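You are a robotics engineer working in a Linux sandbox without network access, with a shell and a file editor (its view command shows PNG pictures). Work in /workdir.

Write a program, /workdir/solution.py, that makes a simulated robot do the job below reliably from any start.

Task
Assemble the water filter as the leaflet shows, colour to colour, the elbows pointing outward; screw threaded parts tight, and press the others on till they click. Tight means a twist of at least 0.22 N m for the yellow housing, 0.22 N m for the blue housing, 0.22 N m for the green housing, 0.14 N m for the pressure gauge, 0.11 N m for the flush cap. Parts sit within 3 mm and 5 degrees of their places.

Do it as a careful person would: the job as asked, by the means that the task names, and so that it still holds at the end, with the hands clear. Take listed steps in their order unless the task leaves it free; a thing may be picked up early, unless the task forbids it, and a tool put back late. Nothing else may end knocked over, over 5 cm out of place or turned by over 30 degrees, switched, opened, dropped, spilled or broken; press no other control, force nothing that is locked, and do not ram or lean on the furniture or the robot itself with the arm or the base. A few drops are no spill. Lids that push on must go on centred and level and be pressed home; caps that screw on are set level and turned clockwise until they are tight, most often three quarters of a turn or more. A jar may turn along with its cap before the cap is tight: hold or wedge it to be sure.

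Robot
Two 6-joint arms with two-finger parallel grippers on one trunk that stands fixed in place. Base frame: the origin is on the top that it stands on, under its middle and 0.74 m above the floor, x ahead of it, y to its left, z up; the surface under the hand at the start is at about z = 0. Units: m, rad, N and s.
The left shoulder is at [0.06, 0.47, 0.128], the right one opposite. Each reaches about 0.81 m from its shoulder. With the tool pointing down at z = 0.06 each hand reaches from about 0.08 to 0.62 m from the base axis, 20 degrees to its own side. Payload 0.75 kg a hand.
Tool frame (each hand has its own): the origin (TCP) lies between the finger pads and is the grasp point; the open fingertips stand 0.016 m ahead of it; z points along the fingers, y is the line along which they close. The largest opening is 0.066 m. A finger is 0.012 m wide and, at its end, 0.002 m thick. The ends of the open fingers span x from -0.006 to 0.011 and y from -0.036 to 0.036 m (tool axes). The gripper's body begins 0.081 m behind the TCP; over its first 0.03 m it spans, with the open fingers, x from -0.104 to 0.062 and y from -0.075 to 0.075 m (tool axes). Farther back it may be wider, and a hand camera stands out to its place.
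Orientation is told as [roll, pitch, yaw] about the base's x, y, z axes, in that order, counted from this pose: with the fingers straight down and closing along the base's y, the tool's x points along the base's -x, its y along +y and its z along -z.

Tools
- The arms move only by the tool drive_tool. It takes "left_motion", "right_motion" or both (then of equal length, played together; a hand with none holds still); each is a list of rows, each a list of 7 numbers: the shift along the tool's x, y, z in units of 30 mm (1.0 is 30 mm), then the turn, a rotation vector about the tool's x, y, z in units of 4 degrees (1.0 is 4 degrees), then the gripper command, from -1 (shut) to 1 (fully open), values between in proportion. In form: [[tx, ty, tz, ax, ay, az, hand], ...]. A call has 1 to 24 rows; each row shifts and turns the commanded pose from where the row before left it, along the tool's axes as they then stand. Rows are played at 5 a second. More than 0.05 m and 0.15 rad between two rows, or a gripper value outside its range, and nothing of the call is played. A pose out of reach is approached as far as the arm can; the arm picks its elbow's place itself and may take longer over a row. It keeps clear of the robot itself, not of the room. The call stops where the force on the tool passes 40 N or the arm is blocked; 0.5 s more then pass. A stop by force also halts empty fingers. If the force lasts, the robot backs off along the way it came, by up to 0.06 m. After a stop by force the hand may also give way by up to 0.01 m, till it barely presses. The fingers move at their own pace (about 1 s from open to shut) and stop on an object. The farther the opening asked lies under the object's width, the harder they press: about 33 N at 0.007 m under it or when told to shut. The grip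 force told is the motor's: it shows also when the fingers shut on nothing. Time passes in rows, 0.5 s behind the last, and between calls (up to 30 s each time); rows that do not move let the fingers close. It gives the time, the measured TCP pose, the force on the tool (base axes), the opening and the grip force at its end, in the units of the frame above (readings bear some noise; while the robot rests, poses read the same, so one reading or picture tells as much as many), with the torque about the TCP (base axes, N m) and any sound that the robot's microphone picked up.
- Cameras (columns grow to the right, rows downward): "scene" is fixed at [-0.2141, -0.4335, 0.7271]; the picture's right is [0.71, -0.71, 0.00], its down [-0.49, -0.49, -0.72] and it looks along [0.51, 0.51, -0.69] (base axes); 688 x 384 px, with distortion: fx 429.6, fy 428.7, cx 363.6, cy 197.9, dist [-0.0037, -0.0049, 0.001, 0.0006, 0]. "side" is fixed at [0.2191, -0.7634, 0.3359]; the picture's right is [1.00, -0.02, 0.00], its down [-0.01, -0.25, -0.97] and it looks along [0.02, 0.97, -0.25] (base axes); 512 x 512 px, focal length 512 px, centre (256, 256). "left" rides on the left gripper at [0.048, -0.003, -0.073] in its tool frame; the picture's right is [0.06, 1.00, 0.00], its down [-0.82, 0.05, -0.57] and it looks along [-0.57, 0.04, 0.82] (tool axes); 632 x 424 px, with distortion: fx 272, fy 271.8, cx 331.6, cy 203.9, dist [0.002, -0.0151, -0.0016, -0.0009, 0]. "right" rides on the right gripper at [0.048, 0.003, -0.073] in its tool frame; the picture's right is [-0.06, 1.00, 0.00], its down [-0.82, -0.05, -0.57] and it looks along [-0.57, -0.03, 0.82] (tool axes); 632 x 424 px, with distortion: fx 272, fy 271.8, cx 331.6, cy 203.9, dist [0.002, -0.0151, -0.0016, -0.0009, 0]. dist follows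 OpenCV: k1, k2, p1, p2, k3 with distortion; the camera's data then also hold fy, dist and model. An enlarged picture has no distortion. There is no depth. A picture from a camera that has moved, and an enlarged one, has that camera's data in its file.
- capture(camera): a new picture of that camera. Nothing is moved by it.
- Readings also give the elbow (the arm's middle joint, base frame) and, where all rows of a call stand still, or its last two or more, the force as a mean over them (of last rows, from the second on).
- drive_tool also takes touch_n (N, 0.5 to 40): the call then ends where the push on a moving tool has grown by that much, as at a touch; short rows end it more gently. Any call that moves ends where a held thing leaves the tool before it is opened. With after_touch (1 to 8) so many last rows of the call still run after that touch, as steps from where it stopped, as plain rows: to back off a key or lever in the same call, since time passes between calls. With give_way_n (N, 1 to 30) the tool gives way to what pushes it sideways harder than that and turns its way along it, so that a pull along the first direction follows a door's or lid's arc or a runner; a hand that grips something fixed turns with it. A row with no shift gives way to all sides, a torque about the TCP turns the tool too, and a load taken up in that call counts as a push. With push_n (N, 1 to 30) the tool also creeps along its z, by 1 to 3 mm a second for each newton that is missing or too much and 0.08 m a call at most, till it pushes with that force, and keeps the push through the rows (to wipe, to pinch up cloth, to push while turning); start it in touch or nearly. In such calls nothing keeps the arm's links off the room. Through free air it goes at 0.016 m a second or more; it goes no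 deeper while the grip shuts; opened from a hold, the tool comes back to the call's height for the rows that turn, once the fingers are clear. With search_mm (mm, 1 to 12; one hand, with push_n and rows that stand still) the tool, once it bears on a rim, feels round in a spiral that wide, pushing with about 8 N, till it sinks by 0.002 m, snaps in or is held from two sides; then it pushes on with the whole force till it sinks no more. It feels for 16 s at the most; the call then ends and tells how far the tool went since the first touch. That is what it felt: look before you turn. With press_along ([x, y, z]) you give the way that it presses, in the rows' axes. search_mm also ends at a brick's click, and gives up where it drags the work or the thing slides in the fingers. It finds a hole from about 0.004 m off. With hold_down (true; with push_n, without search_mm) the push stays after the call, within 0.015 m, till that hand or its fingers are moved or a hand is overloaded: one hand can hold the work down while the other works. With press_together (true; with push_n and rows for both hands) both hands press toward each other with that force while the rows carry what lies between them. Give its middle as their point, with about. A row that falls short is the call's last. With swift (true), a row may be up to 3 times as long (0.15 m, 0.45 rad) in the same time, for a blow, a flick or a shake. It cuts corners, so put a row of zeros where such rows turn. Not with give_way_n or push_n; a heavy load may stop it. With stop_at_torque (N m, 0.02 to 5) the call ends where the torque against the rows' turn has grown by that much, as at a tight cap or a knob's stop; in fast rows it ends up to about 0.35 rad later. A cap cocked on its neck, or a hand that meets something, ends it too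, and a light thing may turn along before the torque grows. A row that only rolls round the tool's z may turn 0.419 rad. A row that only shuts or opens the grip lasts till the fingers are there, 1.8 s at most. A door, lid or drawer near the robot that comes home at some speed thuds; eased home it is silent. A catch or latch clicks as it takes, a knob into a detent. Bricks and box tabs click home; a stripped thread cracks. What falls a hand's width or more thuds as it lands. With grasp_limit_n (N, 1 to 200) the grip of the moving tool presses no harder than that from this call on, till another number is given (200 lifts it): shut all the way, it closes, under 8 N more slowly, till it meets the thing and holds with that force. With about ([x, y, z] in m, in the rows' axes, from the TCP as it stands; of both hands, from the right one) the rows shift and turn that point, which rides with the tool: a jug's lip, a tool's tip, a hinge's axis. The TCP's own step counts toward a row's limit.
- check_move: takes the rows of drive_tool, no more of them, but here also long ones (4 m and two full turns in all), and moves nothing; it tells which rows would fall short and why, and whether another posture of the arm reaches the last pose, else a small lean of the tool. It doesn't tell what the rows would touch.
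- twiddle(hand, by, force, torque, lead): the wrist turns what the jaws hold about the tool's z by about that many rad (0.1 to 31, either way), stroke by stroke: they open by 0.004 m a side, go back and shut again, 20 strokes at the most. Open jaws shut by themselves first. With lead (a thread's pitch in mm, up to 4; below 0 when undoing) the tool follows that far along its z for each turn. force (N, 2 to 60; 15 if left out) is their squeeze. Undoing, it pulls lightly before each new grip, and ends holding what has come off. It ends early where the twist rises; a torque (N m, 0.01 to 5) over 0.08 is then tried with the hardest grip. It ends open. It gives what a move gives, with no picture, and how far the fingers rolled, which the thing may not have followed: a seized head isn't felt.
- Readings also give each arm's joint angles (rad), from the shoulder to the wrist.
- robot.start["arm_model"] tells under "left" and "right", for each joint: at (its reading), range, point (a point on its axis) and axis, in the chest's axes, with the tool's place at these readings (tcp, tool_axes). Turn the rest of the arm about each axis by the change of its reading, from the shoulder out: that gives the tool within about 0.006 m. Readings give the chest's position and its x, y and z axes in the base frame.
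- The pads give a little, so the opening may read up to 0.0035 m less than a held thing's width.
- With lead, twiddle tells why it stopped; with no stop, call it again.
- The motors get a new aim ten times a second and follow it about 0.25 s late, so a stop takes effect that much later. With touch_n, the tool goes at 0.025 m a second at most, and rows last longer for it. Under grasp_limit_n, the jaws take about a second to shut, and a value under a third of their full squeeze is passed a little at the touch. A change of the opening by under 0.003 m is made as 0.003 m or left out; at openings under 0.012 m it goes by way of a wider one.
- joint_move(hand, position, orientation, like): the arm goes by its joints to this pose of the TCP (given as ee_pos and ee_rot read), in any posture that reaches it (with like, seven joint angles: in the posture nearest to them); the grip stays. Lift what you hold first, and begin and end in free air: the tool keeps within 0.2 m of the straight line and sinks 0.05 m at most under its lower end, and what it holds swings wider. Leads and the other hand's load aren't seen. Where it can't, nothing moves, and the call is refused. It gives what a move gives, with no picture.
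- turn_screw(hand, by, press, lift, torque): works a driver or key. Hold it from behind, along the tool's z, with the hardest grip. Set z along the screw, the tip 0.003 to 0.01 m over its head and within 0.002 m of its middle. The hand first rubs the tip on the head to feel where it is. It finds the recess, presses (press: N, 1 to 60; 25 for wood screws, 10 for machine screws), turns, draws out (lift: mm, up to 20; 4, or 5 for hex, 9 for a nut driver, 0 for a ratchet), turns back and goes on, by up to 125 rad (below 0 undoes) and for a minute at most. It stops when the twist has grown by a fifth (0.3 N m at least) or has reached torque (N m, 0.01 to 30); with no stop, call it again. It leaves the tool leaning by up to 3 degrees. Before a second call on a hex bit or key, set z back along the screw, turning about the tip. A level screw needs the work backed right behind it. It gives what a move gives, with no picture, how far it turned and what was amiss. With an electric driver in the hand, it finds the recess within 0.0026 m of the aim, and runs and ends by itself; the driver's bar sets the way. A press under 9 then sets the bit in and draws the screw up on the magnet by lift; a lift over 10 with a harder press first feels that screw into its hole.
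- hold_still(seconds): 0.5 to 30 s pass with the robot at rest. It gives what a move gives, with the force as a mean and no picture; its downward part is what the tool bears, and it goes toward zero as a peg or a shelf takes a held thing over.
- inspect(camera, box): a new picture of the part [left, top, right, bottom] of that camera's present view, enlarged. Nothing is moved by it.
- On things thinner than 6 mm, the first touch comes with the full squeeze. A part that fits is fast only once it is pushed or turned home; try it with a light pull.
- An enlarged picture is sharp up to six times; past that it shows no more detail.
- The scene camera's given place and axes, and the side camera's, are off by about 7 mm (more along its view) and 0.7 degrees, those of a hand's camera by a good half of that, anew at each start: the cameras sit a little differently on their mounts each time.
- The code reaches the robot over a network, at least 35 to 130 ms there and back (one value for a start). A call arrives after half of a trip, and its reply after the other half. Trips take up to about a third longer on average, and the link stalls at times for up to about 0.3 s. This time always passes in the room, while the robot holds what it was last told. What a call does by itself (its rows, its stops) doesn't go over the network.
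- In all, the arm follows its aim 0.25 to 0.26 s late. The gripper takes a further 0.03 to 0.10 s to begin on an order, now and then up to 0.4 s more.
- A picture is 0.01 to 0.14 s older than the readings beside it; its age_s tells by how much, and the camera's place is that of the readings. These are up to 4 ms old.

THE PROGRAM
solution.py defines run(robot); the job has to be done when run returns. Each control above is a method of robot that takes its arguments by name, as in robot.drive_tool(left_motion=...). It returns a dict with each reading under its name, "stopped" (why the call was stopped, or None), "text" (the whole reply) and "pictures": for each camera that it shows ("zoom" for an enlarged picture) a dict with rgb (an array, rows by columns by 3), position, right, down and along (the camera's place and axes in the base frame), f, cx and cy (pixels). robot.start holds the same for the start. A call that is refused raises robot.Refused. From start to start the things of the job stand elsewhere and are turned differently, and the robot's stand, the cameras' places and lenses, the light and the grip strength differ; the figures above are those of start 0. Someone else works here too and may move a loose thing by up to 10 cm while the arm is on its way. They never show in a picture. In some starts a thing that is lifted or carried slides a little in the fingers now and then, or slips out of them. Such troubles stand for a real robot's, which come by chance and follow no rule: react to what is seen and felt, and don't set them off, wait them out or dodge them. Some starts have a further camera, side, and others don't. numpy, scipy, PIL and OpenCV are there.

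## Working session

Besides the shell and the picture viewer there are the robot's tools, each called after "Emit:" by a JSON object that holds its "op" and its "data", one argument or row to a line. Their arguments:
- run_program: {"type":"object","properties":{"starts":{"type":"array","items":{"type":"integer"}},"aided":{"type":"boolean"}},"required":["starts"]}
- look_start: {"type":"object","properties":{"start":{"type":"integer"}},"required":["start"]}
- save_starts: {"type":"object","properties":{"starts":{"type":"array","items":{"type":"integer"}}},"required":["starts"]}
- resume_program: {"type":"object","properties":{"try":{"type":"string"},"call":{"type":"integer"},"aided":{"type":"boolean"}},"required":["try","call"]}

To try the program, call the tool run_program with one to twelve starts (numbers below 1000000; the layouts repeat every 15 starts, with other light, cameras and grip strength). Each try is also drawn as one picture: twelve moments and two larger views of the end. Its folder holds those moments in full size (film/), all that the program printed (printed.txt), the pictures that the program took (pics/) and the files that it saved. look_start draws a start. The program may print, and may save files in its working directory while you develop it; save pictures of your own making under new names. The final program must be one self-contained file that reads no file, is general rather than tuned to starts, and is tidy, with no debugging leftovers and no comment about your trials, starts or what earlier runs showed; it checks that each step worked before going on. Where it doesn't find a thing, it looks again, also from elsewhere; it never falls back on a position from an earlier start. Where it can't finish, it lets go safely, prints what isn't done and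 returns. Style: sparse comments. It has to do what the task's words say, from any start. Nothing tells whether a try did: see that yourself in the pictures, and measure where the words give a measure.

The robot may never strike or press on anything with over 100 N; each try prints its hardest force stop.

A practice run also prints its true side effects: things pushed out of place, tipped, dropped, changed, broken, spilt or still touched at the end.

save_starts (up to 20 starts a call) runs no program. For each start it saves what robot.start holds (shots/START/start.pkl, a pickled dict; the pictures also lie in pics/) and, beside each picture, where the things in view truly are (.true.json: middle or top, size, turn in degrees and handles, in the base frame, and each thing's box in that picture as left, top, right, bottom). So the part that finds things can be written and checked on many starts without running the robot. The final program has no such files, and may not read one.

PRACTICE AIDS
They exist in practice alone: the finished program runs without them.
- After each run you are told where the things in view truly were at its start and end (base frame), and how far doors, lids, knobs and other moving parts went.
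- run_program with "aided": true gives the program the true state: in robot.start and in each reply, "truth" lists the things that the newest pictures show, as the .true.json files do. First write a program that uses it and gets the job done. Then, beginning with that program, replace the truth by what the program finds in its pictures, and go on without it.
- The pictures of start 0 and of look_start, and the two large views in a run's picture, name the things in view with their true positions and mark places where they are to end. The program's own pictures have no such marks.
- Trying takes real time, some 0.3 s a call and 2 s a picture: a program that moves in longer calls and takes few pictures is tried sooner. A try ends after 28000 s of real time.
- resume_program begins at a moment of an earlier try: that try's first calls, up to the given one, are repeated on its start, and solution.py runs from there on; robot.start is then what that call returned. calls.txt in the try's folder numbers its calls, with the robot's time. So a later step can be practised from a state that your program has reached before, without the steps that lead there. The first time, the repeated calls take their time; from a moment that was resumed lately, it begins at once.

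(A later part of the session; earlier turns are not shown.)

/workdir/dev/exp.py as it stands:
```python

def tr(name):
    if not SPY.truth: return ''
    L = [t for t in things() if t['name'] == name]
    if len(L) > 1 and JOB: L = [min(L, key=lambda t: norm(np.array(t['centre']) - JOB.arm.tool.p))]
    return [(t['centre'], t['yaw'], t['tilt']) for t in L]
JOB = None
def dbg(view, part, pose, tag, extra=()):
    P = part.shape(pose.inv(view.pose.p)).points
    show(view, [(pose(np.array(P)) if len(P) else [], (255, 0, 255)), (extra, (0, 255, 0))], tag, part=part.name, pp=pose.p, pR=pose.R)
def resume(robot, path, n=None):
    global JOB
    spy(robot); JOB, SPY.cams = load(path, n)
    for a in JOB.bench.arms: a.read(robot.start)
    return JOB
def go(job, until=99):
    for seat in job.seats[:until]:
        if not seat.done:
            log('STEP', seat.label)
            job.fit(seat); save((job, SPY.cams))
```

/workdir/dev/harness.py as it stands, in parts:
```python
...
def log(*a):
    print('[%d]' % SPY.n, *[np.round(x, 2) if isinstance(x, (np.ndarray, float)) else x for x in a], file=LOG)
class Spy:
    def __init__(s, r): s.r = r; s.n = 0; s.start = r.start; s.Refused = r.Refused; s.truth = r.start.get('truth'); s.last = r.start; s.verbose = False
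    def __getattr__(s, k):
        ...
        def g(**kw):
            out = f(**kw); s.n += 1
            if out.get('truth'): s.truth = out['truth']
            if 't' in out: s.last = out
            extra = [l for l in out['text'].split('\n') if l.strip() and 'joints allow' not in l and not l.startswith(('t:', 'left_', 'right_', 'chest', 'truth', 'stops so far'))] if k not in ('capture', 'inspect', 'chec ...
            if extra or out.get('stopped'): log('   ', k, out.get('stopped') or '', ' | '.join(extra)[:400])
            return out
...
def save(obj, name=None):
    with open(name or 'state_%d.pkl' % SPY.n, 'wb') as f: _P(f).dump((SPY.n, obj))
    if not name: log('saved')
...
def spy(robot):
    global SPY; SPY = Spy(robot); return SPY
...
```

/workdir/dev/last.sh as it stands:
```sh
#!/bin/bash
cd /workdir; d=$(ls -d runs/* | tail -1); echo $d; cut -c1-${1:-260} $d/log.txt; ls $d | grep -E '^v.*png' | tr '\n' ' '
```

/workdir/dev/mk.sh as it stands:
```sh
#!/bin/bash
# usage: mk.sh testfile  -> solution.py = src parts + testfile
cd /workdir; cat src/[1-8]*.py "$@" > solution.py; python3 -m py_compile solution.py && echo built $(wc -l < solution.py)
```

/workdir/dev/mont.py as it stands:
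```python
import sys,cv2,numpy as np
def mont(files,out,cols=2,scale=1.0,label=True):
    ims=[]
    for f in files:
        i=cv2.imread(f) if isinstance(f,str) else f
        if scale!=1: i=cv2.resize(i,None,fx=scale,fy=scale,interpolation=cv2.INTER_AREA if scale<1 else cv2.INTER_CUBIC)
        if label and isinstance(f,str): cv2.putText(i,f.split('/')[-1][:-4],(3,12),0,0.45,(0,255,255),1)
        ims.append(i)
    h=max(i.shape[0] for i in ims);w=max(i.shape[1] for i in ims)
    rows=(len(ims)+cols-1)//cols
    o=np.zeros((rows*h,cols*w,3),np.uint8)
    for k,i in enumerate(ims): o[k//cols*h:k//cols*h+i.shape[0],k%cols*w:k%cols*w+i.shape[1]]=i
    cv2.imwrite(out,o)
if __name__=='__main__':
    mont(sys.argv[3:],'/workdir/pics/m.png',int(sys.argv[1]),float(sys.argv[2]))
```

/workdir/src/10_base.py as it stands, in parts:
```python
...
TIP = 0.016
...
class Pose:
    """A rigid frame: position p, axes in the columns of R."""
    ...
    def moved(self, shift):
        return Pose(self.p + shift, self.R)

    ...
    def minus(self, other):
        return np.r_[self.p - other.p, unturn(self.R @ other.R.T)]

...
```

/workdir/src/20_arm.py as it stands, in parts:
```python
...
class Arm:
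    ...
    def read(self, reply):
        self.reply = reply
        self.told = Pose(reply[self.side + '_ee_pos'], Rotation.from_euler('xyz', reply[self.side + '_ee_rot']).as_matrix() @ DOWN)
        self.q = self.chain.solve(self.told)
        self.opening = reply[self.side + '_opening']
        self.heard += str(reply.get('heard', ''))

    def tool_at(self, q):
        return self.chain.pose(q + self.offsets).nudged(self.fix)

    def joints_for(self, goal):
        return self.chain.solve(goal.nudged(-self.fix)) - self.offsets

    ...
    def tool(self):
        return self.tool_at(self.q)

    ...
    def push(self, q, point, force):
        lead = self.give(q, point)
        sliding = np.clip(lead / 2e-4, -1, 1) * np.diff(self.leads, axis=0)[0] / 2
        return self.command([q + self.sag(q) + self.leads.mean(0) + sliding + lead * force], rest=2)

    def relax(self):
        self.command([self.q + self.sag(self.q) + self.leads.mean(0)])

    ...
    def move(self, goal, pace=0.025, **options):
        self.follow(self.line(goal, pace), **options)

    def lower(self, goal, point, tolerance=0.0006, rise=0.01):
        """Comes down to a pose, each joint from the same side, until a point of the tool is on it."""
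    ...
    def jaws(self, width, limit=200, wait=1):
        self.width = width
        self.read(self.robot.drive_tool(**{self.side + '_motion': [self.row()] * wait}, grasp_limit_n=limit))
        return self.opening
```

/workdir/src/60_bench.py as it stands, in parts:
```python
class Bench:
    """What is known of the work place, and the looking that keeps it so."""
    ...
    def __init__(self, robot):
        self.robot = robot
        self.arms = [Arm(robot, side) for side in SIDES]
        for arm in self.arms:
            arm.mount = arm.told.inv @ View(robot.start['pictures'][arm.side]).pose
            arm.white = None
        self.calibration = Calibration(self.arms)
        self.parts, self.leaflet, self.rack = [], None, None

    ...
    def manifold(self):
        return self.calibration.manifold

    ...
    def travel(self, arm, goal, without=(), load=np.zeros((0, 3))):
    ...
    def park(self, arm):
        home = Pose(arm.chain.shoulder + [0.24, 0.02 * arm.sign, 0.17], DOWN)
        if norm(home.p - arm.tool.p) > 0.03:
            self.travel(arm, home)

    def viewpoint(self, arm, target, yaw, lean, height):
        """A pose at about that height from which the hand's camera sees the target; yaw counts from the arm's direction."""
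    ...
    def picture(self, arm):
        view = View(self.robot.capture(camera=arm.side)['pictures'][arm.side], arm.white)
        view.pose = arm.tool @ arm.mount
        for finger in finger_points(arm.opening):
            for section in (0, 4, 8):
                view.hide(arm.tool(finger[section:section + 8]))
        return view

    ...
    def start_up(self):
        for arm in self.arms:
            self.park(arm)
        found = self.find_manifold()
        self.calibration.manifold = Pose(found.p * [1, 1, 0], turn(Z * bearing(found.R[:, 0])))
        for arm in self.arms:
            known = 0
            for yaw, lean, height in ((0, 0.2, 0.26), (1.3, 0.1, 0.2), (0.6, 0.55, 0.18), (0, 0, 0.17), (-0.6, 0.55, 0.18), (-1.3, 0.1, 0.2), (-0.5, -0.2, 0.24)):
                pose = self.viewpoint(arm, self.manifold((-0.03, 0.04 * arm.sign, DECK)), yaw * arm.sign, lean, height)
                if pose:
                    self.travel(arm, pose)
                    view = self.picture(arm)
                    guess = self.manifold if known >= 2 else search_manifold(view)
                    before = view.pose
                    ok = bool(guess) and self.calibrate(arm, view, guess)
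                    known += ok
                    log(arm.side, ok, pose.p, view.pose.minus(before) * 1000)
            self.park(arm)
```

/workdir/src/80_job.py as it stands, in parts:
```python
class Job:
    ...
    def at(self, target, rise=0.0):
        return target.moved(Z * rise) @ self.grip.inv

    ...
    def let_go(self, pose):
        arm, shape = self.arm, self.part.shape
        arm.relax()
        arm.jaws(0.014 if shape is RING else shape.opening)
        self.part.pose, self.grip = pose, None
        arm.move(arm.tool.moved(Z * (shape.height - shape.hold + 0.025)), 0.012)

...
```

```bash
cd /workdir; dev/last.sh 150 | grep -v -E 'lower'
```

```text
runs/038_start6
[559]    stroke 0.58 1.2
[561]    turned True 0.0 [-0.31  0.07  6.33] [([0.24, -0.022, 0.051], -72.0, 0)]
[567]    turned True 0.04 [-0.24 -0.16  5.75] [([0.24, -0.022, 0.051], -140.0, 0)]
[575]    turned True 0.04 [-0.3   0.15  5.09] [([0.24, -0.022, 0.05], 152.0, 0)]
[581]    turned True -0.01 [-0.25 -0.06  4.9 ] [([0.24, -0.022, 0.05], 84.0, 0)]
[590]    turned True 0.02 [-0.22 -0.19  4.72] [([0.24, -0.022, 0.05], 17.0, 0)]
[596]    turned True 0.05 [-0.13 -0.12  4.33] [([0.24, -0.022, 0.05], -52.0, 0)]
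[602]    turned True 0.05 [-0.21  0.12  4.37] [([0.24, -0.022, 0.049], -120.0, 0)]
[608]    turned True 0.01 [-0.11  0.12  4.27] [([0.24, -0.022, 0.049], 172.0, 0)]
[614]    turned True 0.04 [ 0.16 -0.15  3.98] [([0.24, -0.022, 0.049], 104.0, 0)]
[620]    turned True 0.0 [-0.41  0.19  3.5 ] [([0.24, -0.022, 0.048], 36.0, 0)]
[626]    turned True 0.06 [-0.25  0.18  3.17] [([0.24, -0.022, 0.048], -32.0, 0)]
[632]    turned True 0.04 [-0.26  0.34  2.66] [([0.24, -0.022, 0.048], -101.0, 0)]
[638]    turned True 0.05 [-0.79  0.23  2.36] [([0.24, -0.022, 0.048], -170.0, 0)]
[645]    turned True 0.02 [-0.29 -0.14  2.09] [([0.24, -0.022, 0.047], 122.0, 0)]
[651]    turned True -0.02 [-0.08 -0.2   1.99] [([0.24, -0.022, 0.047], 53.0, 0)]
[657]     drive_tool stopped in row 11 (left hand): the torque grew by the amount asked; the commanded pose is now the measured one stopped in row 11 
[658]    turned False -0.07 [-0.9   0.42  1.71] [([0.24, -0.022, 0.047], -4.0, 0)]
[660]    tighten 0.02 -0.01 15.01
[661]    tighten 0.03 0.13 23.01
[662]    tighten 0.04 0.29 29.24
[663]    tighten 0.06 0.33 33.87
[663] True
[665]    tighten 0.02 0.38 10.59
[666]    tighten 0.03 0.33 6.89
[667]    tighten 0.04 0.37 12.31
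[668]    tighten 0.06 0.39 15.76
[669]    tighten 0.08 0.36 12.11
[670]    tighten 0.09 0.4 14.64
[671]    tighten 0.1 0.42 14.02
[672]    tighten 0.12 0.41 16.2
[673]    tighten 0.14 0.4 18.23
[674]    tighten 0.15 0.51 22.02
[674] False
[677] saved
[677] STEP pressure gauge
[677]    direct 1.72 [(1.71, 'left', 0.15), (1.71, 'right', 0.15), (1.77, 'left', 0.3), (1.77, 'right', 0.3)]
[677]    plan 1.72 left 0.15 [240.59  42.27  36.02]
[679]    see [ 0.38  2.78 -0.65 -0.   -0.    0.  ] 72 1.0
[681]    see [ 0.38 -0.12 -0.13 -0.   -0.    0.  ] 72 1.0
[682]    shut 38.7 [-0.73  0.   -2.11  0.   -7.02  0.  ]
[684]    in hand [ 0.28  0.08  0.13  1.33  0.11 -0.  ] 51 1.0
[686]    in hand [ 0.04  0.09 -0.12 -2.12  0.25  0.  ] 43 0.84
[686]    fix [-0.17 -0.84  0.02 -0.28  1.46 -1.56] 55 0.89
[688]    in hand [-0.17 -0.04  0.18  0.71 -2.36 -0.  ] 44 0.86
[688]    fix [-0.12  0.09  0.58 -0.47  1.47  0.39] 51 1.0
[691]    touch [ 0.82 -0.09 11.32] [-0.7  0.8 15.8] [([0.24, 0.04, 0.063], -3.0, 0)]
[691]    stroke 0.73 1.4
[693]    turned True -0.02 [-1.23  2.46  6.55] [([0.239, 0.041, 0.059], -84.0, 6)]
[700]    turned True -0.01 [-0.65  0.27  6.27] [([0.24, 0.04, 0.056], -163.0, 0)]
[706]    turned True 0.02 [-0.51  0.48  5.77] [([0.24, 0.04, 0.056], 117.0, 0)]
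[712]    turned True 0.01 [-0.56  0.33  5.4 ] [([0.24, 0.04, 0.056], 37.0, 0)]
[718]    turned True 0.02 [-0.67  0.23  4.58] [([0.24, 0.04, 0.055], -42.0, 0)]
[724]    turned True -0.03 [-0.58  0.27  4.27] [([0.24, 0.04, 0.055], -122.0, 0)]
[731]    turned True 0.02 [-0.41  0.19  3.36] [([0.24, 0.04, 0.055], 157.0, 0)]
[738]    turned True 0.01 [-0.59  0.34  3.08] [([0.24, 0.04, 0.054], 78.0, 0)]
[744]    turned True 0.0 [-0.58  0.48  2.98] [([0.24, 0.04, 0.054], -3.0, 0)]
[750]    turned True 0.01 [-0.42  0.45  2.69] [([0.24, 0.04, 0.054], -82.0, 0)]
[756]    turned True 0.0 [-0.24  0.4   2.25] [([0.24, 0.04, 0.053], -162.0, 0)]
[762]    turned True -0.02 [-0.49  0.47  1.85] [([0.24, 0.04, 0.053], 118.0, 0)]
[768]    turned True 0.01 [-0.44  0.47  1.58] [([0.24, 0.04, 0.053], 39.0, 0)]
[774]    turned True 0.0 [-0.39  0.53  1.17] [([0.24, 0.04, 0.052], -41.0, 0)]
[780]     drive_tool stopped in row 9 (left hand): the torque grew by the amount asked; the commanded pose is now the measured one stopped in row 9 (l
[781]    turned False 0.05 [-1.52  0.14  0.83] [([0.24, 0.04, 0.052], -84.0, 0)]
[783]    tighten 0.02 0.16 15.0
[784]    tighten 0.03 0.25 28.0
[785]    tighten 0.04 0.46 42.84
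[789]    see [ 0.03  0.2   0.08 -0.   -0.    0.  ] 72 1.0
[789]    END pressure gauge True [0.03 0.2  0.08] [([0.24, 0.04, 0.052], -84.0, 0)]
[789] saved
[789] STEP tap grip
[789]    direct 0.95 [(np.float64(0.95), 'left', 0.15), (np.float64(1.01), 'left', 0.3), (np.float64(2.08), 'left', 0.45), (np.float64(3.4), 'right', 
[789]    plan 0.95 left 0.15 [240.38 104.27  36.02]
[791]    see [ 1.6   3.1   0.03 -0.   -0.    0.12] 95 0.66
[793]    see [  0.01   0.32  -0.57  -0.     0.   -16.18] 110 0.7
[794]    shut 10.9 [ 0.18  0.   -1.35  0.   -4.62  0.  ]
[796]    in hand [ -0.63   0.04   0.19  -0.71 -25.44 -29.87] 40 0.54
[798]    in hand [-0.28 -0.16  0.32  2.65 -1.48 11.82] 34 0.48
[798]    fix [ 0.04 -0.93 -0.05  0.1   0.49  0.5 ] 69 0.93
[800]    in hand [ -0.14   0.23   0.14   1.24  -4.41 -18.31] 33 0.45
[800]    fix [-0.32  0.01 -0.03  0.54  0.96 -0.06] 65 0.92
[802]    touch [0.27 0.2  5.95] [ 0.  -0.3  2.3] [([0.24, 0.102, 0.058], 88.0, 2)]
[803]    push 4 0 0 [0.38 0.73 0.39] [ 2.   -2.27  7.4 ] 
[804]    push 9 0 0 [0.43 0.7  0.28] [ 2.44 -1.67 11.81] 
[805]    push 14 0 0 [0.46 0.72 0.07] [ 3.7  -4.82 16.7 ] 
[806]     drive_tool  heard: snap
[806]    push 19 0 0 [ 0.15  0.72 -0.99] [ 4.2  -4.83 18.5 ] snap
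[810]    see [-4.38 -0.22  5.33 -0.    0.   12.28] 62 0.43
[810]    END tap grip True [-4.38 -0.22  5.33] [([0.24, 0.102, 0.051], 89.0, 0)]
[810] saved
[810] STEP orange elbow
[810]    direct 1.45 [(np.float64(0.93), 'left', 0.3), (np.float64(1.74), 'left', 0.45), (np.float64(2.39), 'left', 0.15), (np.float64(2.52), 'left', 
[810]    plan 1.45 left 0.3 [240.16 166.27  36.02]
[813]    see [-0.58  2.04 -1.03  0.    0.   -4.64] 127 0.72
[815]    see [-0.04 -0.    0.53  0.   -0.    4.65] 119 0.68
[816]    shut 22.4 [-1.21  0.   -1.69  0.   -1.28 -4.32]
[818]    in hand [  0.24  -0.18   0.27   3.73   3.68 -16.71] 81 0.7
[820]    in hand [ 0.19  0.05 -0.23  0.98  3.36  4.96] 65 0.57
[820]    fix [-0.48 -0.87 -0.39  0.62 -1.59  0.79] 74 1.0
[822]    in hand [-0.11  0.09  0.15 -0.43 -5.7  25.9 ] 57 0.5
[822]    fix [-0.01 -0.37  0.25  0.3  -1.13  0.63] 66 1.0
[826]    touch [ 0.26 -0.33  6.9 ] [ 1.5 -1.5  3.2] [([0.239, 0.171, 0.063], -88.0, 0)]
[827]    push 4 0 0 [ 0.04 -0.36  2.3 ] [ 2.74 -5.46  4.99] 
[828]    push 9 0 0 [0.02 0.37 0.92] [ 3.25 -7.21  6.65] 
[829]    push 14 0 0 [0.04 0.5  0.84] [  5.18 -11.92   9.74] 
[830]    push 19 0 0 [0.12 0.52 0.75] [  6.13 -13.74  14.02] 
[831]    push 24 0 0 [0.28 0.81 0.68] [  6.78 -16.96  15.29] 
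[832]    push 29 0 0 [ 0.13  2.62 -0.58] [  7.52 -18.61  19.37] 
[833]    push 31 3 0 [-0.93  6.29 -4.42] [  3.97 -11.21  21.54] 
[834]     drive_tool stopped in row 3 (left hand): the held thing left the tool; the commanded pose is now the measured one stopped in row 3 (left han
v0679_see.png v0681_see.png v0684_hand.png v0686_hand.png v0688_hand.png v0789_see.png v0791_see.png v0793_see.png v0796_hand.png v0798_hand.png v0800_hand.png v0810_see.png v0813_see.png v0815_see.png v0818_hand.png v0820_hand.png v0822_hand.png 
```

```bash
cd /workdir; python3 dev/mont.py 2 1 runs/038_start6/v0815_see.png runs/038_start6/v0822_hand.png runs/038_start6/v0800_hand.png runs/038_start6/v0810_see.png
```

```text
(no output)
```

View /workdir/pics/m.png

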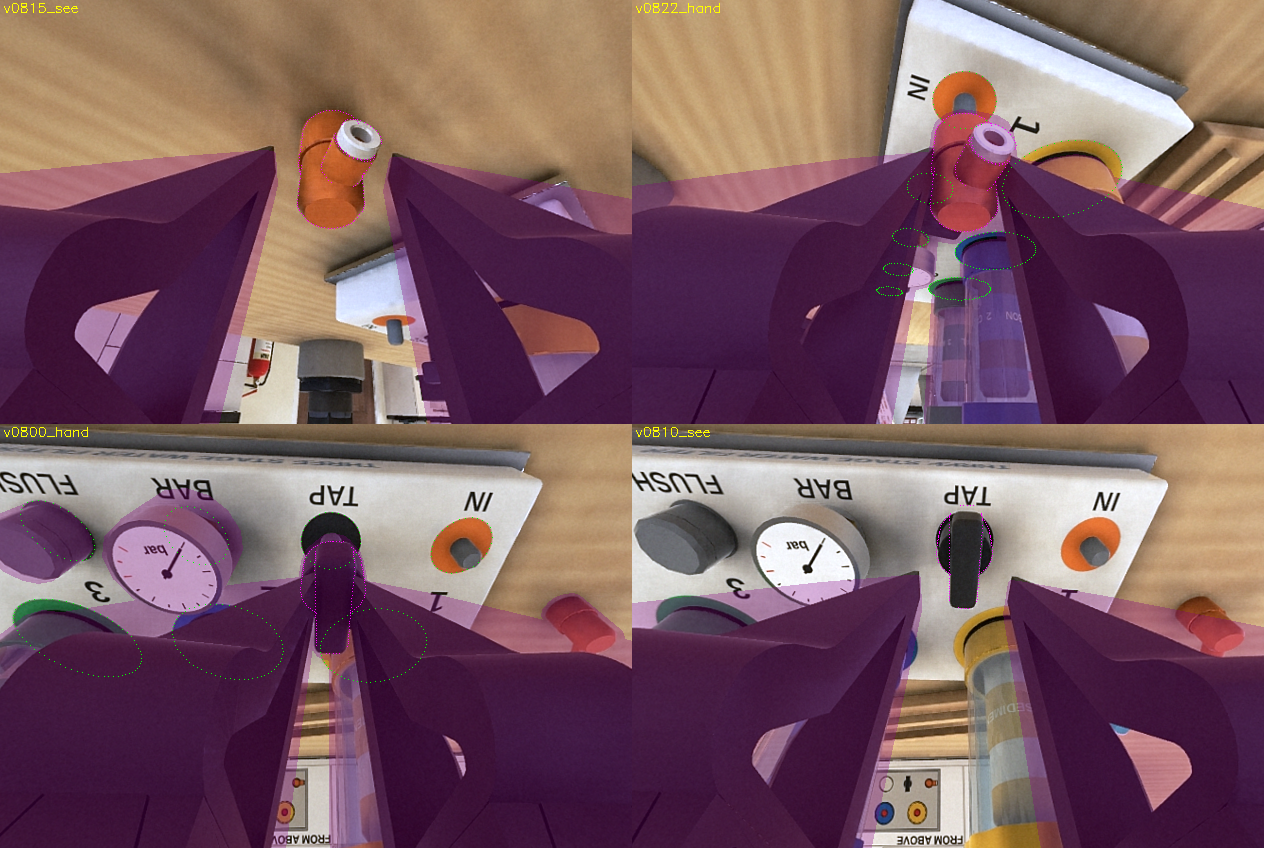

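```bash
cd /workdir; cat > dev/e5.py <<'E'
def press(self, aim):
    arm, part = self.arm, self.part
    save((self, SPY.cams, aim), 'scr_%d.pkl' % SPY.n)
    arm.heard = ''
    for force in (4, 8):
        arm.push(arm.joints_for(self.at(aim, 0.002)), self.grip.p, force)
        log('   push', force, (arm.tool(self.grip.p) - aim.p) * 1000, arm.force, arm.heard, tr(part.name))
    R = arm.tool.R
    self.let_go(aim); arm.jaws(0, 15)
    top = Pose(aim.p + Z * (part.shape.height + .004), R) @ Pose(-Z * TIP)
    arm.lower(top.moved(Z * .003), Z * TIP, 0.001)
    for force in (4, 8, 12, 16, 20, 24, 28, 32, 35):
        arm.push(arm.joints_for(top), Z * TIP, force)
        log('   top', force, (arm.tool(Z * TIP) - aim.p) * 1000, arm.force, arm.heard, tr(part.name))
        if 'snap' in arm.heard: break
    arm.relax(); arm.move(top.moved(Z * .01))
    return True
def run(robot):
    job = resume(robot, '038_start6/state_810.pkl'); Job.press = press
    go(job)
E
dev/mk.sh dev/harness.py dev/exp.py dev/e5.py
```

```text
built 1334
```

Emit:
{"op": "resume_program", "data": {
  "try": "038_start6",
  "call": 810,
  "aided": true
}}

```text
start 6: the program ran to its end; ended at 1386 s after 95 calls; force stops 0; side effects: none; picture: runs/039_start6/film.png
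truly, at the start (base frame, m): seal ring middle [0.422, 0.154, 0.029], turned -77.0 degrees; seal ring middle [0.442, 0.068, 0.029], turned -77.0 degrees; seal ring middle [0.461, -0.018, 0.029], turned -77.0 degrees; yellow cartridge middle [0.403, 0.361, 0.05], turned -109.0 degrees; yellow housing middle [0.545, -0.158, 0.063], turned -74.0 degrees; vent cap middle [0.154, -0.083, 0.009], turned -65.0 degrees; blue cartridge middle [0.264, 0.342, 0.05], turned -124.0 degrees; blue housing middle [0.454, -0.214, 0.063], turned -113.0 degrees; vent cap middle [0.368, -0.246, 0.009], turned -98.0 degrees; green cartridge middle [0.484, 0.233, 0.05], turned -83.0 degrees; green housing middle [0.337, -0.183, 0.063], turned -62.0 degrees; vent cap middle [0.24, -0.167, 0.009], turned -70.0 degrees; orange elbow middle [0.307, 0.28, 0.019], turned -157.0 degrees; teal elbow middle [0.413, 0.257, 0.019], turned 25.0 degrees; tap grip middle [0.16, 0.16, 0.015], turned 11.0 degrees; pressure gauge middle [0.131, 0.238, 0.016], turned -120.0 degrees
truly, at the end (base frame, m): seal ring middle [0.312, 0.132, 0.038], turned -140.0 degrees; seal ring middle [0.311, 0.041, 0.038], turned -155.0 degrees; seal ring middle [0.312, -0.052, 0.038], turned -26.0 degrees; yellow cartridge middle [0.312, 0.132, 0.087], turned -150.0 degrees; yellow housing middle [0.312, 0.132, 0.103], turned 157.0 degrees; vent cap middle [0.312, 0.132, 0.165], turned -42.0 degrees; blue cartridge middle [0.312, 0.04, 0.086], turned -150.0 degrees; blue housing middle [0.312, 0.04, 0.103], turned 91.0 degrees; vent cap middle [0.312, -0.052, 0.165], turned -75.0 degrees; green cartridge middle [0.312, -0.052, 0.086], turned -150.0 degrees; green housing middle [0.312, -0.052, 0.103], turned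 103.0 degrees; vent cap middle [0.312, 0.04, 0.165], turned -75.0 degrees; orange elbow middle [0.24, 0.17, 0.055], turned -92.0 degrees; teal elbow middle [0.24, -0.09, 0.055], turned -92.0 degrees; tap grip middle [0.24, 0.102, 0.051], turned 89.0 degrees; pressure gauge middle [0.24, 0.04, 0.052], turned -84.0 degrees
```

```bash
cd /workdir; dev/last.sh 150 | grep -v -E 'lower'
```

```text
runs/039_start6
[810] STEP orange elbow
[810]    direct 1.45 [(np.float64(0.93), 'left', 0.3), (np.float64(1.74), 'left', 0.45), (np.float64(2.39), 'left', 0.15), (np.float64(2.52), 'left', 
[810]    plan 1.45 left 0.3 [240.16 166.27  36.02]
[813]    see [-0.71  1.96 -1.01  0.   -0.   -3.94] 133 0.75
[815]    see [ 0.12 -0.03  0.32  0.   -0.    1.08] 114 0.66
[816]    shut 22.1 [-0.82  0.   -1.4  -0.   -1.28  4.11]
[818]    in hand [ 0.09 -0.12 -0.07  3.01  4.63 -3.85] 81 0.7
[820]    in hand [ 0.22  0.1  -0.28  5.63  2.   18.28] 63 0.55
[820]    fix [-0.64 -0.97 -0.33  0.81 -1.35  1.27] 73 1.0
[822]    in hand [-0.07 -0.03  0.16  0.3   1.34  1.53] 57 0.5
[822]    fix [ 0.34 -0.18  0.25  0.52 -1.42 -0.16] 64 1.0
[825]    touch [ 0.24 -0.31  8.18] [1.2 0.1 3.8] [([0.239, 0.171, 0.064], -89.0, 0)]
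[826]    push 4 [ 0.38 -0.15  2.81] [ 3.17 -6.67  5.31]  [([0.239, 0.171, 0.058], -89.0, 1)]
[827]    push 8 [0.24 0.28 1.39] [ 3.59 -8.35  5.59]  [([0.239, 0.172, 0.056], -89.0, 5)]
[833]    top 4 [ 0.09  2.15 40.91] [ 0.39 -0.51 11.88]  [([0.24, 0.17, 0.056], -91.0, 1)]
[834]    top 8 [-0.32  3.35 40.11] [ 0.6  -0.82 16.71]  [([0.24, 0.171, 0.055], -91.0, 3)]
[835]     drive_tool  heard: snap
[835]    top 12 [-0.27  4.06 39.21] [ 0.07 -1.56 14.61] snap [([0.24, 0.171, 0.054], -92.0, 3)]
[841]    see [  0.42  -0.84  -1.13  -0.     0.   -37.21] 109 0.62
[841]    END orange elbow True [ 0.42 -0.84 -1.13] [([0.24, 0.17, 0.055], -92.0, 0)]
[841] saved
[841] STEP teal elbow
[841]    direct inf [(np.float64(0.91), 'right', 0.3), (np.float64(1.67), 'right', 0.45), (np.float64(2.39), 'right', 0.15), (np.float64(2.4), 'right'
[859]    plan 2.99 left 0 [120. -60.   0.]
[861]    see [ 0.75  3.42 -0.14 -0.   -0.    6.14] 112 0.68
[863]    see [ 0.26  0.1  -0.09 -0.   -0.    5.34] 109 0.66
[864]    shut 19.5 [-0.12  0.   -0.16  0.   -1.71 -1.97]
[866]    in hand [ 0.15  0.15 -0.47 -1.9  -5.4  25.61] 69 0.78
[869]    in hand [-0.06 -0.08 -0.    0.51 -8.09  0.12] 75 0.83
[873]    direct 0.92 [(np.float64(0.91), 'right', 0.3), (np.float64(1.67), 'right', 0.45), (np.float64(2.39), 'right', 0.15), (np.float64(2.4), 'right
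[873]    plan 0.92 right 0.3 [241.03 -81.73  36.02]
[877]    see [-0.59 -0.25 -1.34 -0.    0.   11.33] 136 0.76
[879]    see [-0.16  0.22  0.25 -0.    0.   -3.35] 115 0.65
[880]    shut 22.1 [-0.77  0.   -1.68  0.   -2.33 -3.12]
[882]    in hand [ 0.59  0.34 -0.01  2.44  3.52 35.03] 83 0.7
[885]    in hand [  0.2    0.11  -0.45  -7.95  -4.36 -20.42] 68 0.58
[885]    fix [ 0.51 -0.05  0.06 -0.12 -0.56  2.54] 60 0.78
[887]    in hand [-0.09  0.06  0.25  0.26  4.69 18.18] 59 0.5
[887]    fix [-0.11 -0.01 -0.38 -0.49  0.21 -0.82] 56 0.76
[889]    touch [0.19 0.3  6.75] [0.9 2.4 3.4] [([0.239, -0.09, 0.063], -90.0, 1)]
[890]    push 4 [-0.24 -0.56  2.42] [1.3  3.37 8.72]  [([0.239, -0.091, 0.058], -90.0, 6)]
[891]    push 8 [-0.24 -0.56  2.32] [ 0.51  3.39 13.35]  [([0.239, -0.091, 0.058], -90.0, 6)]
[897]    top 4 [-0.95 -0.82 39.6 ] [-0.65  0.12  8.54]  [([0.24, -0.089, 0.056], -91.0, 0)]
[898]    top 8 [-1.08 -1.24 39.39] [ 0.27  1.71 11.37]  [([0.24, -0.089, 0.056], -92.0, 1)]
[899]     drive_tool  heard: snap
[899]    top 12 [-1.75 -2.62 37.93] [ 1.18  4.29 14.33] snap [([0.239, -0.09, 0.055], -92.0, 2)]
[905]    see [  0.26   0.19  -0.86  -0.     0.   -14.36] 97 0.53
[905]    END teal elbow True [ 0.26  0.19 -0.86] [([0.24, -0.09, 0.055], -92.0, 0)]
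[905] saved
v0813_see.png v0815_see.png v0818_hand.png v0820_hand.png v0822_hand.png v0841_see.png v0861_see.png v0863_see.png v0866_hand.png v0869_hand.png v0877_see.png v0879_see.png v0882_hand.png v0885_hand.png v0887_hand.png v0905_see.png 
```

```bash
cd /workdir; python3 - <<'E'
s=open('src/60_bench.py').read()
s=s.replace('''                    log(arm.side, ok, pose.p, view.pose.minus(before) * 1000)
            self.park(arm)
''','''                    log(arm.side, ok, pose.p, view.pose.minus(before) * 1000)
                    views.append((arm, view, arm.q, 'cal'))
            for x, y, yaw, lean in ((0.12, 0.12, 0, 0), (0.3, 0.2, 0, -0.2), (0.5, 0.14, 0, 0.1), (0.6, 0.05, 0.5, 0.5), (0.48, 0.36, 0, 0), (0.36, 0.3, 1.2, 0), (0.26, 0.38, 0, -0.2), (0.12, 0.3, 0, -0.2), (0.2, 0.25, -1.2, 0)):
                pose = self.viewpoint(arm, np.array([x, y * arm.sign, 0.03]), yaw * arm.sign, lean, 0.25)
                log(arm.side, x, y, pose and pose.p)
                if pose:
                    self.travel(arm, pose)
                    views.append((arm, self.picture(arm), arm.q, 'survey'))
            self.park(arm)
        return views
''').replace('''        for arm in self.arms:
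            known = 0
''','''        views = []
        for arm in self.arms:
            known = 0
''')
open('src/60_bench.py','w').write(s)
s=open('dev/harness.py').read()
s=s.replace("if out.get('truth'): s.truth = out['truth']","if out.get('truth'): s.truth = out['truth']; s.all.append(s.truth)").replace("s.verbose = False","s.all = []")
open('dev/harness.py','w').write(s)
E
cat > dev/e6.py <<'E'
def run(robot):
    b = Bench(spy(robot)); V = b.start_up()
    out = [dict(side=a.side, kind=k, raw=np.clip(v.raw, 0, 255).astype(np.uint8), white=v.white, p=v.pose.p, R=v.pose.R, p2=(a.tool_at(q) @ a.mount).p, R2=(a.tool_at(q) @ a.mount).R,
                hidden=v.hidden.astype(np.uint8), focal=v.focal, centre=v.centre) for a, v, q, k in V]
    scene = robot.capture(camera='scene')['pictures']['scene']
    pickle.dump(dict(views=out, mp=b.manifold.p, mR=b.manifold.R, truth=SPY.all, scene=scene, start={k: v for k, v in robot.start.items() if k != 'pictures'}), open('survey.pkl', 'wb'))
    for a in b.arms: log(a.side, a.offsets * 1000, a.leads * 1000)
E
dev/mk.sh dev/harness.py dev/exp.py dev/e6.py; df -h /workdir | tail -1; du -sh runs
```

```text
built 1330
/dev/vda        252G  2.5G   79G   3% /
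1012M	runs
```

Emit:
{"op": "run_program", "data": {
  "starts": [0],
  "aided": true
}}

```text
start 0: the program ran to its end; ended at 112 s after 77 calls; force stops 0; side effects: none; picture: runs/040_start0/film.png
truly, at the start (base frame, m): seal ring middle [0.322, 0.096, 0.029], turned -92.0 degrees; seal ring middle [0.318, 0.008, 0.029], turned -92.0 degrees; seal ring middle [0.315, -0.08, 0.029], turned -92.0 degrees; yellow cartridge middle [0.307, 0.317, 0.05], turned -81.0 degrees; yellow housing middle [0.441, -0.24, 0.063], turned -72.0 degrees; vent cap middle [0.102, -0.147, 0.009], turned -88.0 degrees; blue cartridge middle [0.285, 0.393, 0.05], turned -59.0 degrees; blue housing middle [0.333, -0.197, 0.063], turned -58.0 degrees; vent cap middle [0.169, -0.155, 0.009], turned -122.0 degrees; green cartridge middle [0.348, 0.255, 0.05], turned -99.0 degrees; green housing middle [0.239, -0.239, 0.063], turned -88.0 degrees; vent cap middle [0.109, -0.245, 0.009], turned -108.0 degrees; orange elbow middle [0.29, 0.249, 0.019], turned -155.0 degrees; teal elbow middle [0.128, 0.314, 0.019], turned 6.0 degrees; tap grip middle [0.189, 0.277, 0.015], turned -37.0 degrees; pressure gauge middle [0.04, 0.329, 0.016], turned -70.0 degrees
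truly, at the end (base frame, m): seal ring middle [0.322, 0.096, 0.029], turned -92.0 degrees; seal ring middle [0.318, 0.008, 0.029], turned -92.0 degrees; seal ring middle [0.315, -0.08, 0.029], turned -92.0 degrees; yellow cartridge middle [0.307, 0.317, 0.05], turned -81.0 degrees; yellow housing middle [0.441, -0.24, 0.063], turned -72.0 degrees; vent cap middle [0.102, -0.147, 0.009], turned -88.0 degrees; blue cartridge middle [0.285, 0.393, 0.05], turned -59.0 degrees; blue housing middle [0.333, -0.197, 0.063], turned -58.0 degrees; vent cap middle [0.169, -0.155, 0.009], turned -122.0 degrees; green cartridge middle [0.348, 0.255, 0.05], turned -99.0 degrees; green housing middle [0.239, -0.239, 0.063], turned -88.0 degrees; vent cap middle [0.109, -0.245, 0.009], turned -108.0 degrees; orange elbow middle [0.29, 0.249, 0.019], turned -155.0 degrees; teal elbow middle [0.128, 0.314, 0.019], turned 6.0 degrees; tap grip middle [0.189, 0.277, 0.015], turned -37.0 degrees; pressure gauge middle [0.04, 0.329, 0.016], turned -70.0 degrees
```

```bash
cd /workdir; dev/last.sh 150
```

```text
runs/040_start0
[8] left True [0.13 0.18 0.26] [  4.23  -1.69  -1.53 -14.27 -32.91  -2.72]
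[10] left True [0.14 0.08 0.2 ] [  3.34  -0.36  -0.88  -8.57   3.   -15.21]
[12] left True [0.08 0.16 0.18] [  0.04   2.74   0.11   8.5   -2.43 -15.97]
[14] left True [0.18 0.11 0.19] [-0.69  0.44 -0.3  -1.9  -2.58 -0.06]
[16] left True [0.23 0.21 0.18] [ 0.4  -0.49 -0.47  2.87  1.19  3.68]
[18] left True [0.23 0.11 0.2 ] [ 0.03  0.5  -0.43 -1.83  3.91  0.88]
[20] left True [0.19 0.09 0.24] [-1.31  0.26 -0.14 -1.89 -3.21  0.48]
[20] left 0.12 0.12 [0.11 0.17 0.25]
[22] left 0.3 0.2 [0.29 0.2  0.25]
[24] left 0.5 0.14 [0.44 0.18 0.25]
[26] left 0.6 0.05 [0.4  0.08 0.25]
[29] left 0.48 0.36 [0.43 0.37 0.25]
[31] left 0.36 0.3 [0.32 0.27 0.25]
[33] left 0.26 0.38 [0.25 0.38 0.25]
[35] left 0.12 0.3 [0.12 0.3  0.25]
[37] left 0.2 0.25 [0.23 0.29 0.25]
[43] right True [ 0.16 -0.1   0.26] [  1.02  -4.67   7.64 -21.18  13.43  13.23]
[45] right True [ 0.12 -0.    0.2 ] [ 5.91 -4.33 -0.56  0.97  1.69 10.89]
[47] right True [ 0.07 -0.09  0.18] [-0.09 -0.33  0.8  -2.76  4.01  3.07]
[49] right True [ 0.17 -0.03  0.19] [ 0.48 -0.28 -0.57  3.35 -1.83  0.71]
[51] right True [ 0.23 -0.14  0.18] [-0.02 -0.91 -0.86 -0.69  3.29  1.05]
[53] right True [ 0.23 -0.03  0.2 ] [ 1.13 -0.41 -1.14  6.34  8.74  1.08]
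[55] right True [ 0.18 -0.01  0.24] [ 0.03  0.41  0.48  0.16 -0.95 -0.1 ]
[55] right 0.12 0.12 [ 0.11 -0.17  0.25]
[58] right 0.3 0.2 [ 0.29 -0.2   0.25]
[60] right 0.5 0.14 [ 0.43 -0.18  0.25]
[62] right 0.6 0.05 [ 0.39 -0.08  0.25]
[64] right 0.48 0.36 [ 0.43 -0.37  0.25]
[66] right 0.36 0.3 [ 0.32 -0.26  0.25]
[68] right 0.26 0.38 [ 0.25 -0.38  0.25]
[70] right 0.12 0.3 [ 0.11 -0.31  0.25]
[72] right 0.2 0.25 [ 0.23 -0.3   0.25]
[76] left [ 22.61   0.7    1.14 -22.9  -30.1  -33.95] [[ -2.77  -5.   -17.78  -6.29  -0.25  -3.19]
 [  3.68  17.41  -4.2    2.37   7.08   4.53]]
[76] right [-13.84  -4.55  -0.24  12.16  25.24 -37.56] [[ -3.22  -8.   -14.15  -2.55  -8.67   0.57]
 [  0.98  17.32   2.81   6.44  -0.15   6.24]]
```

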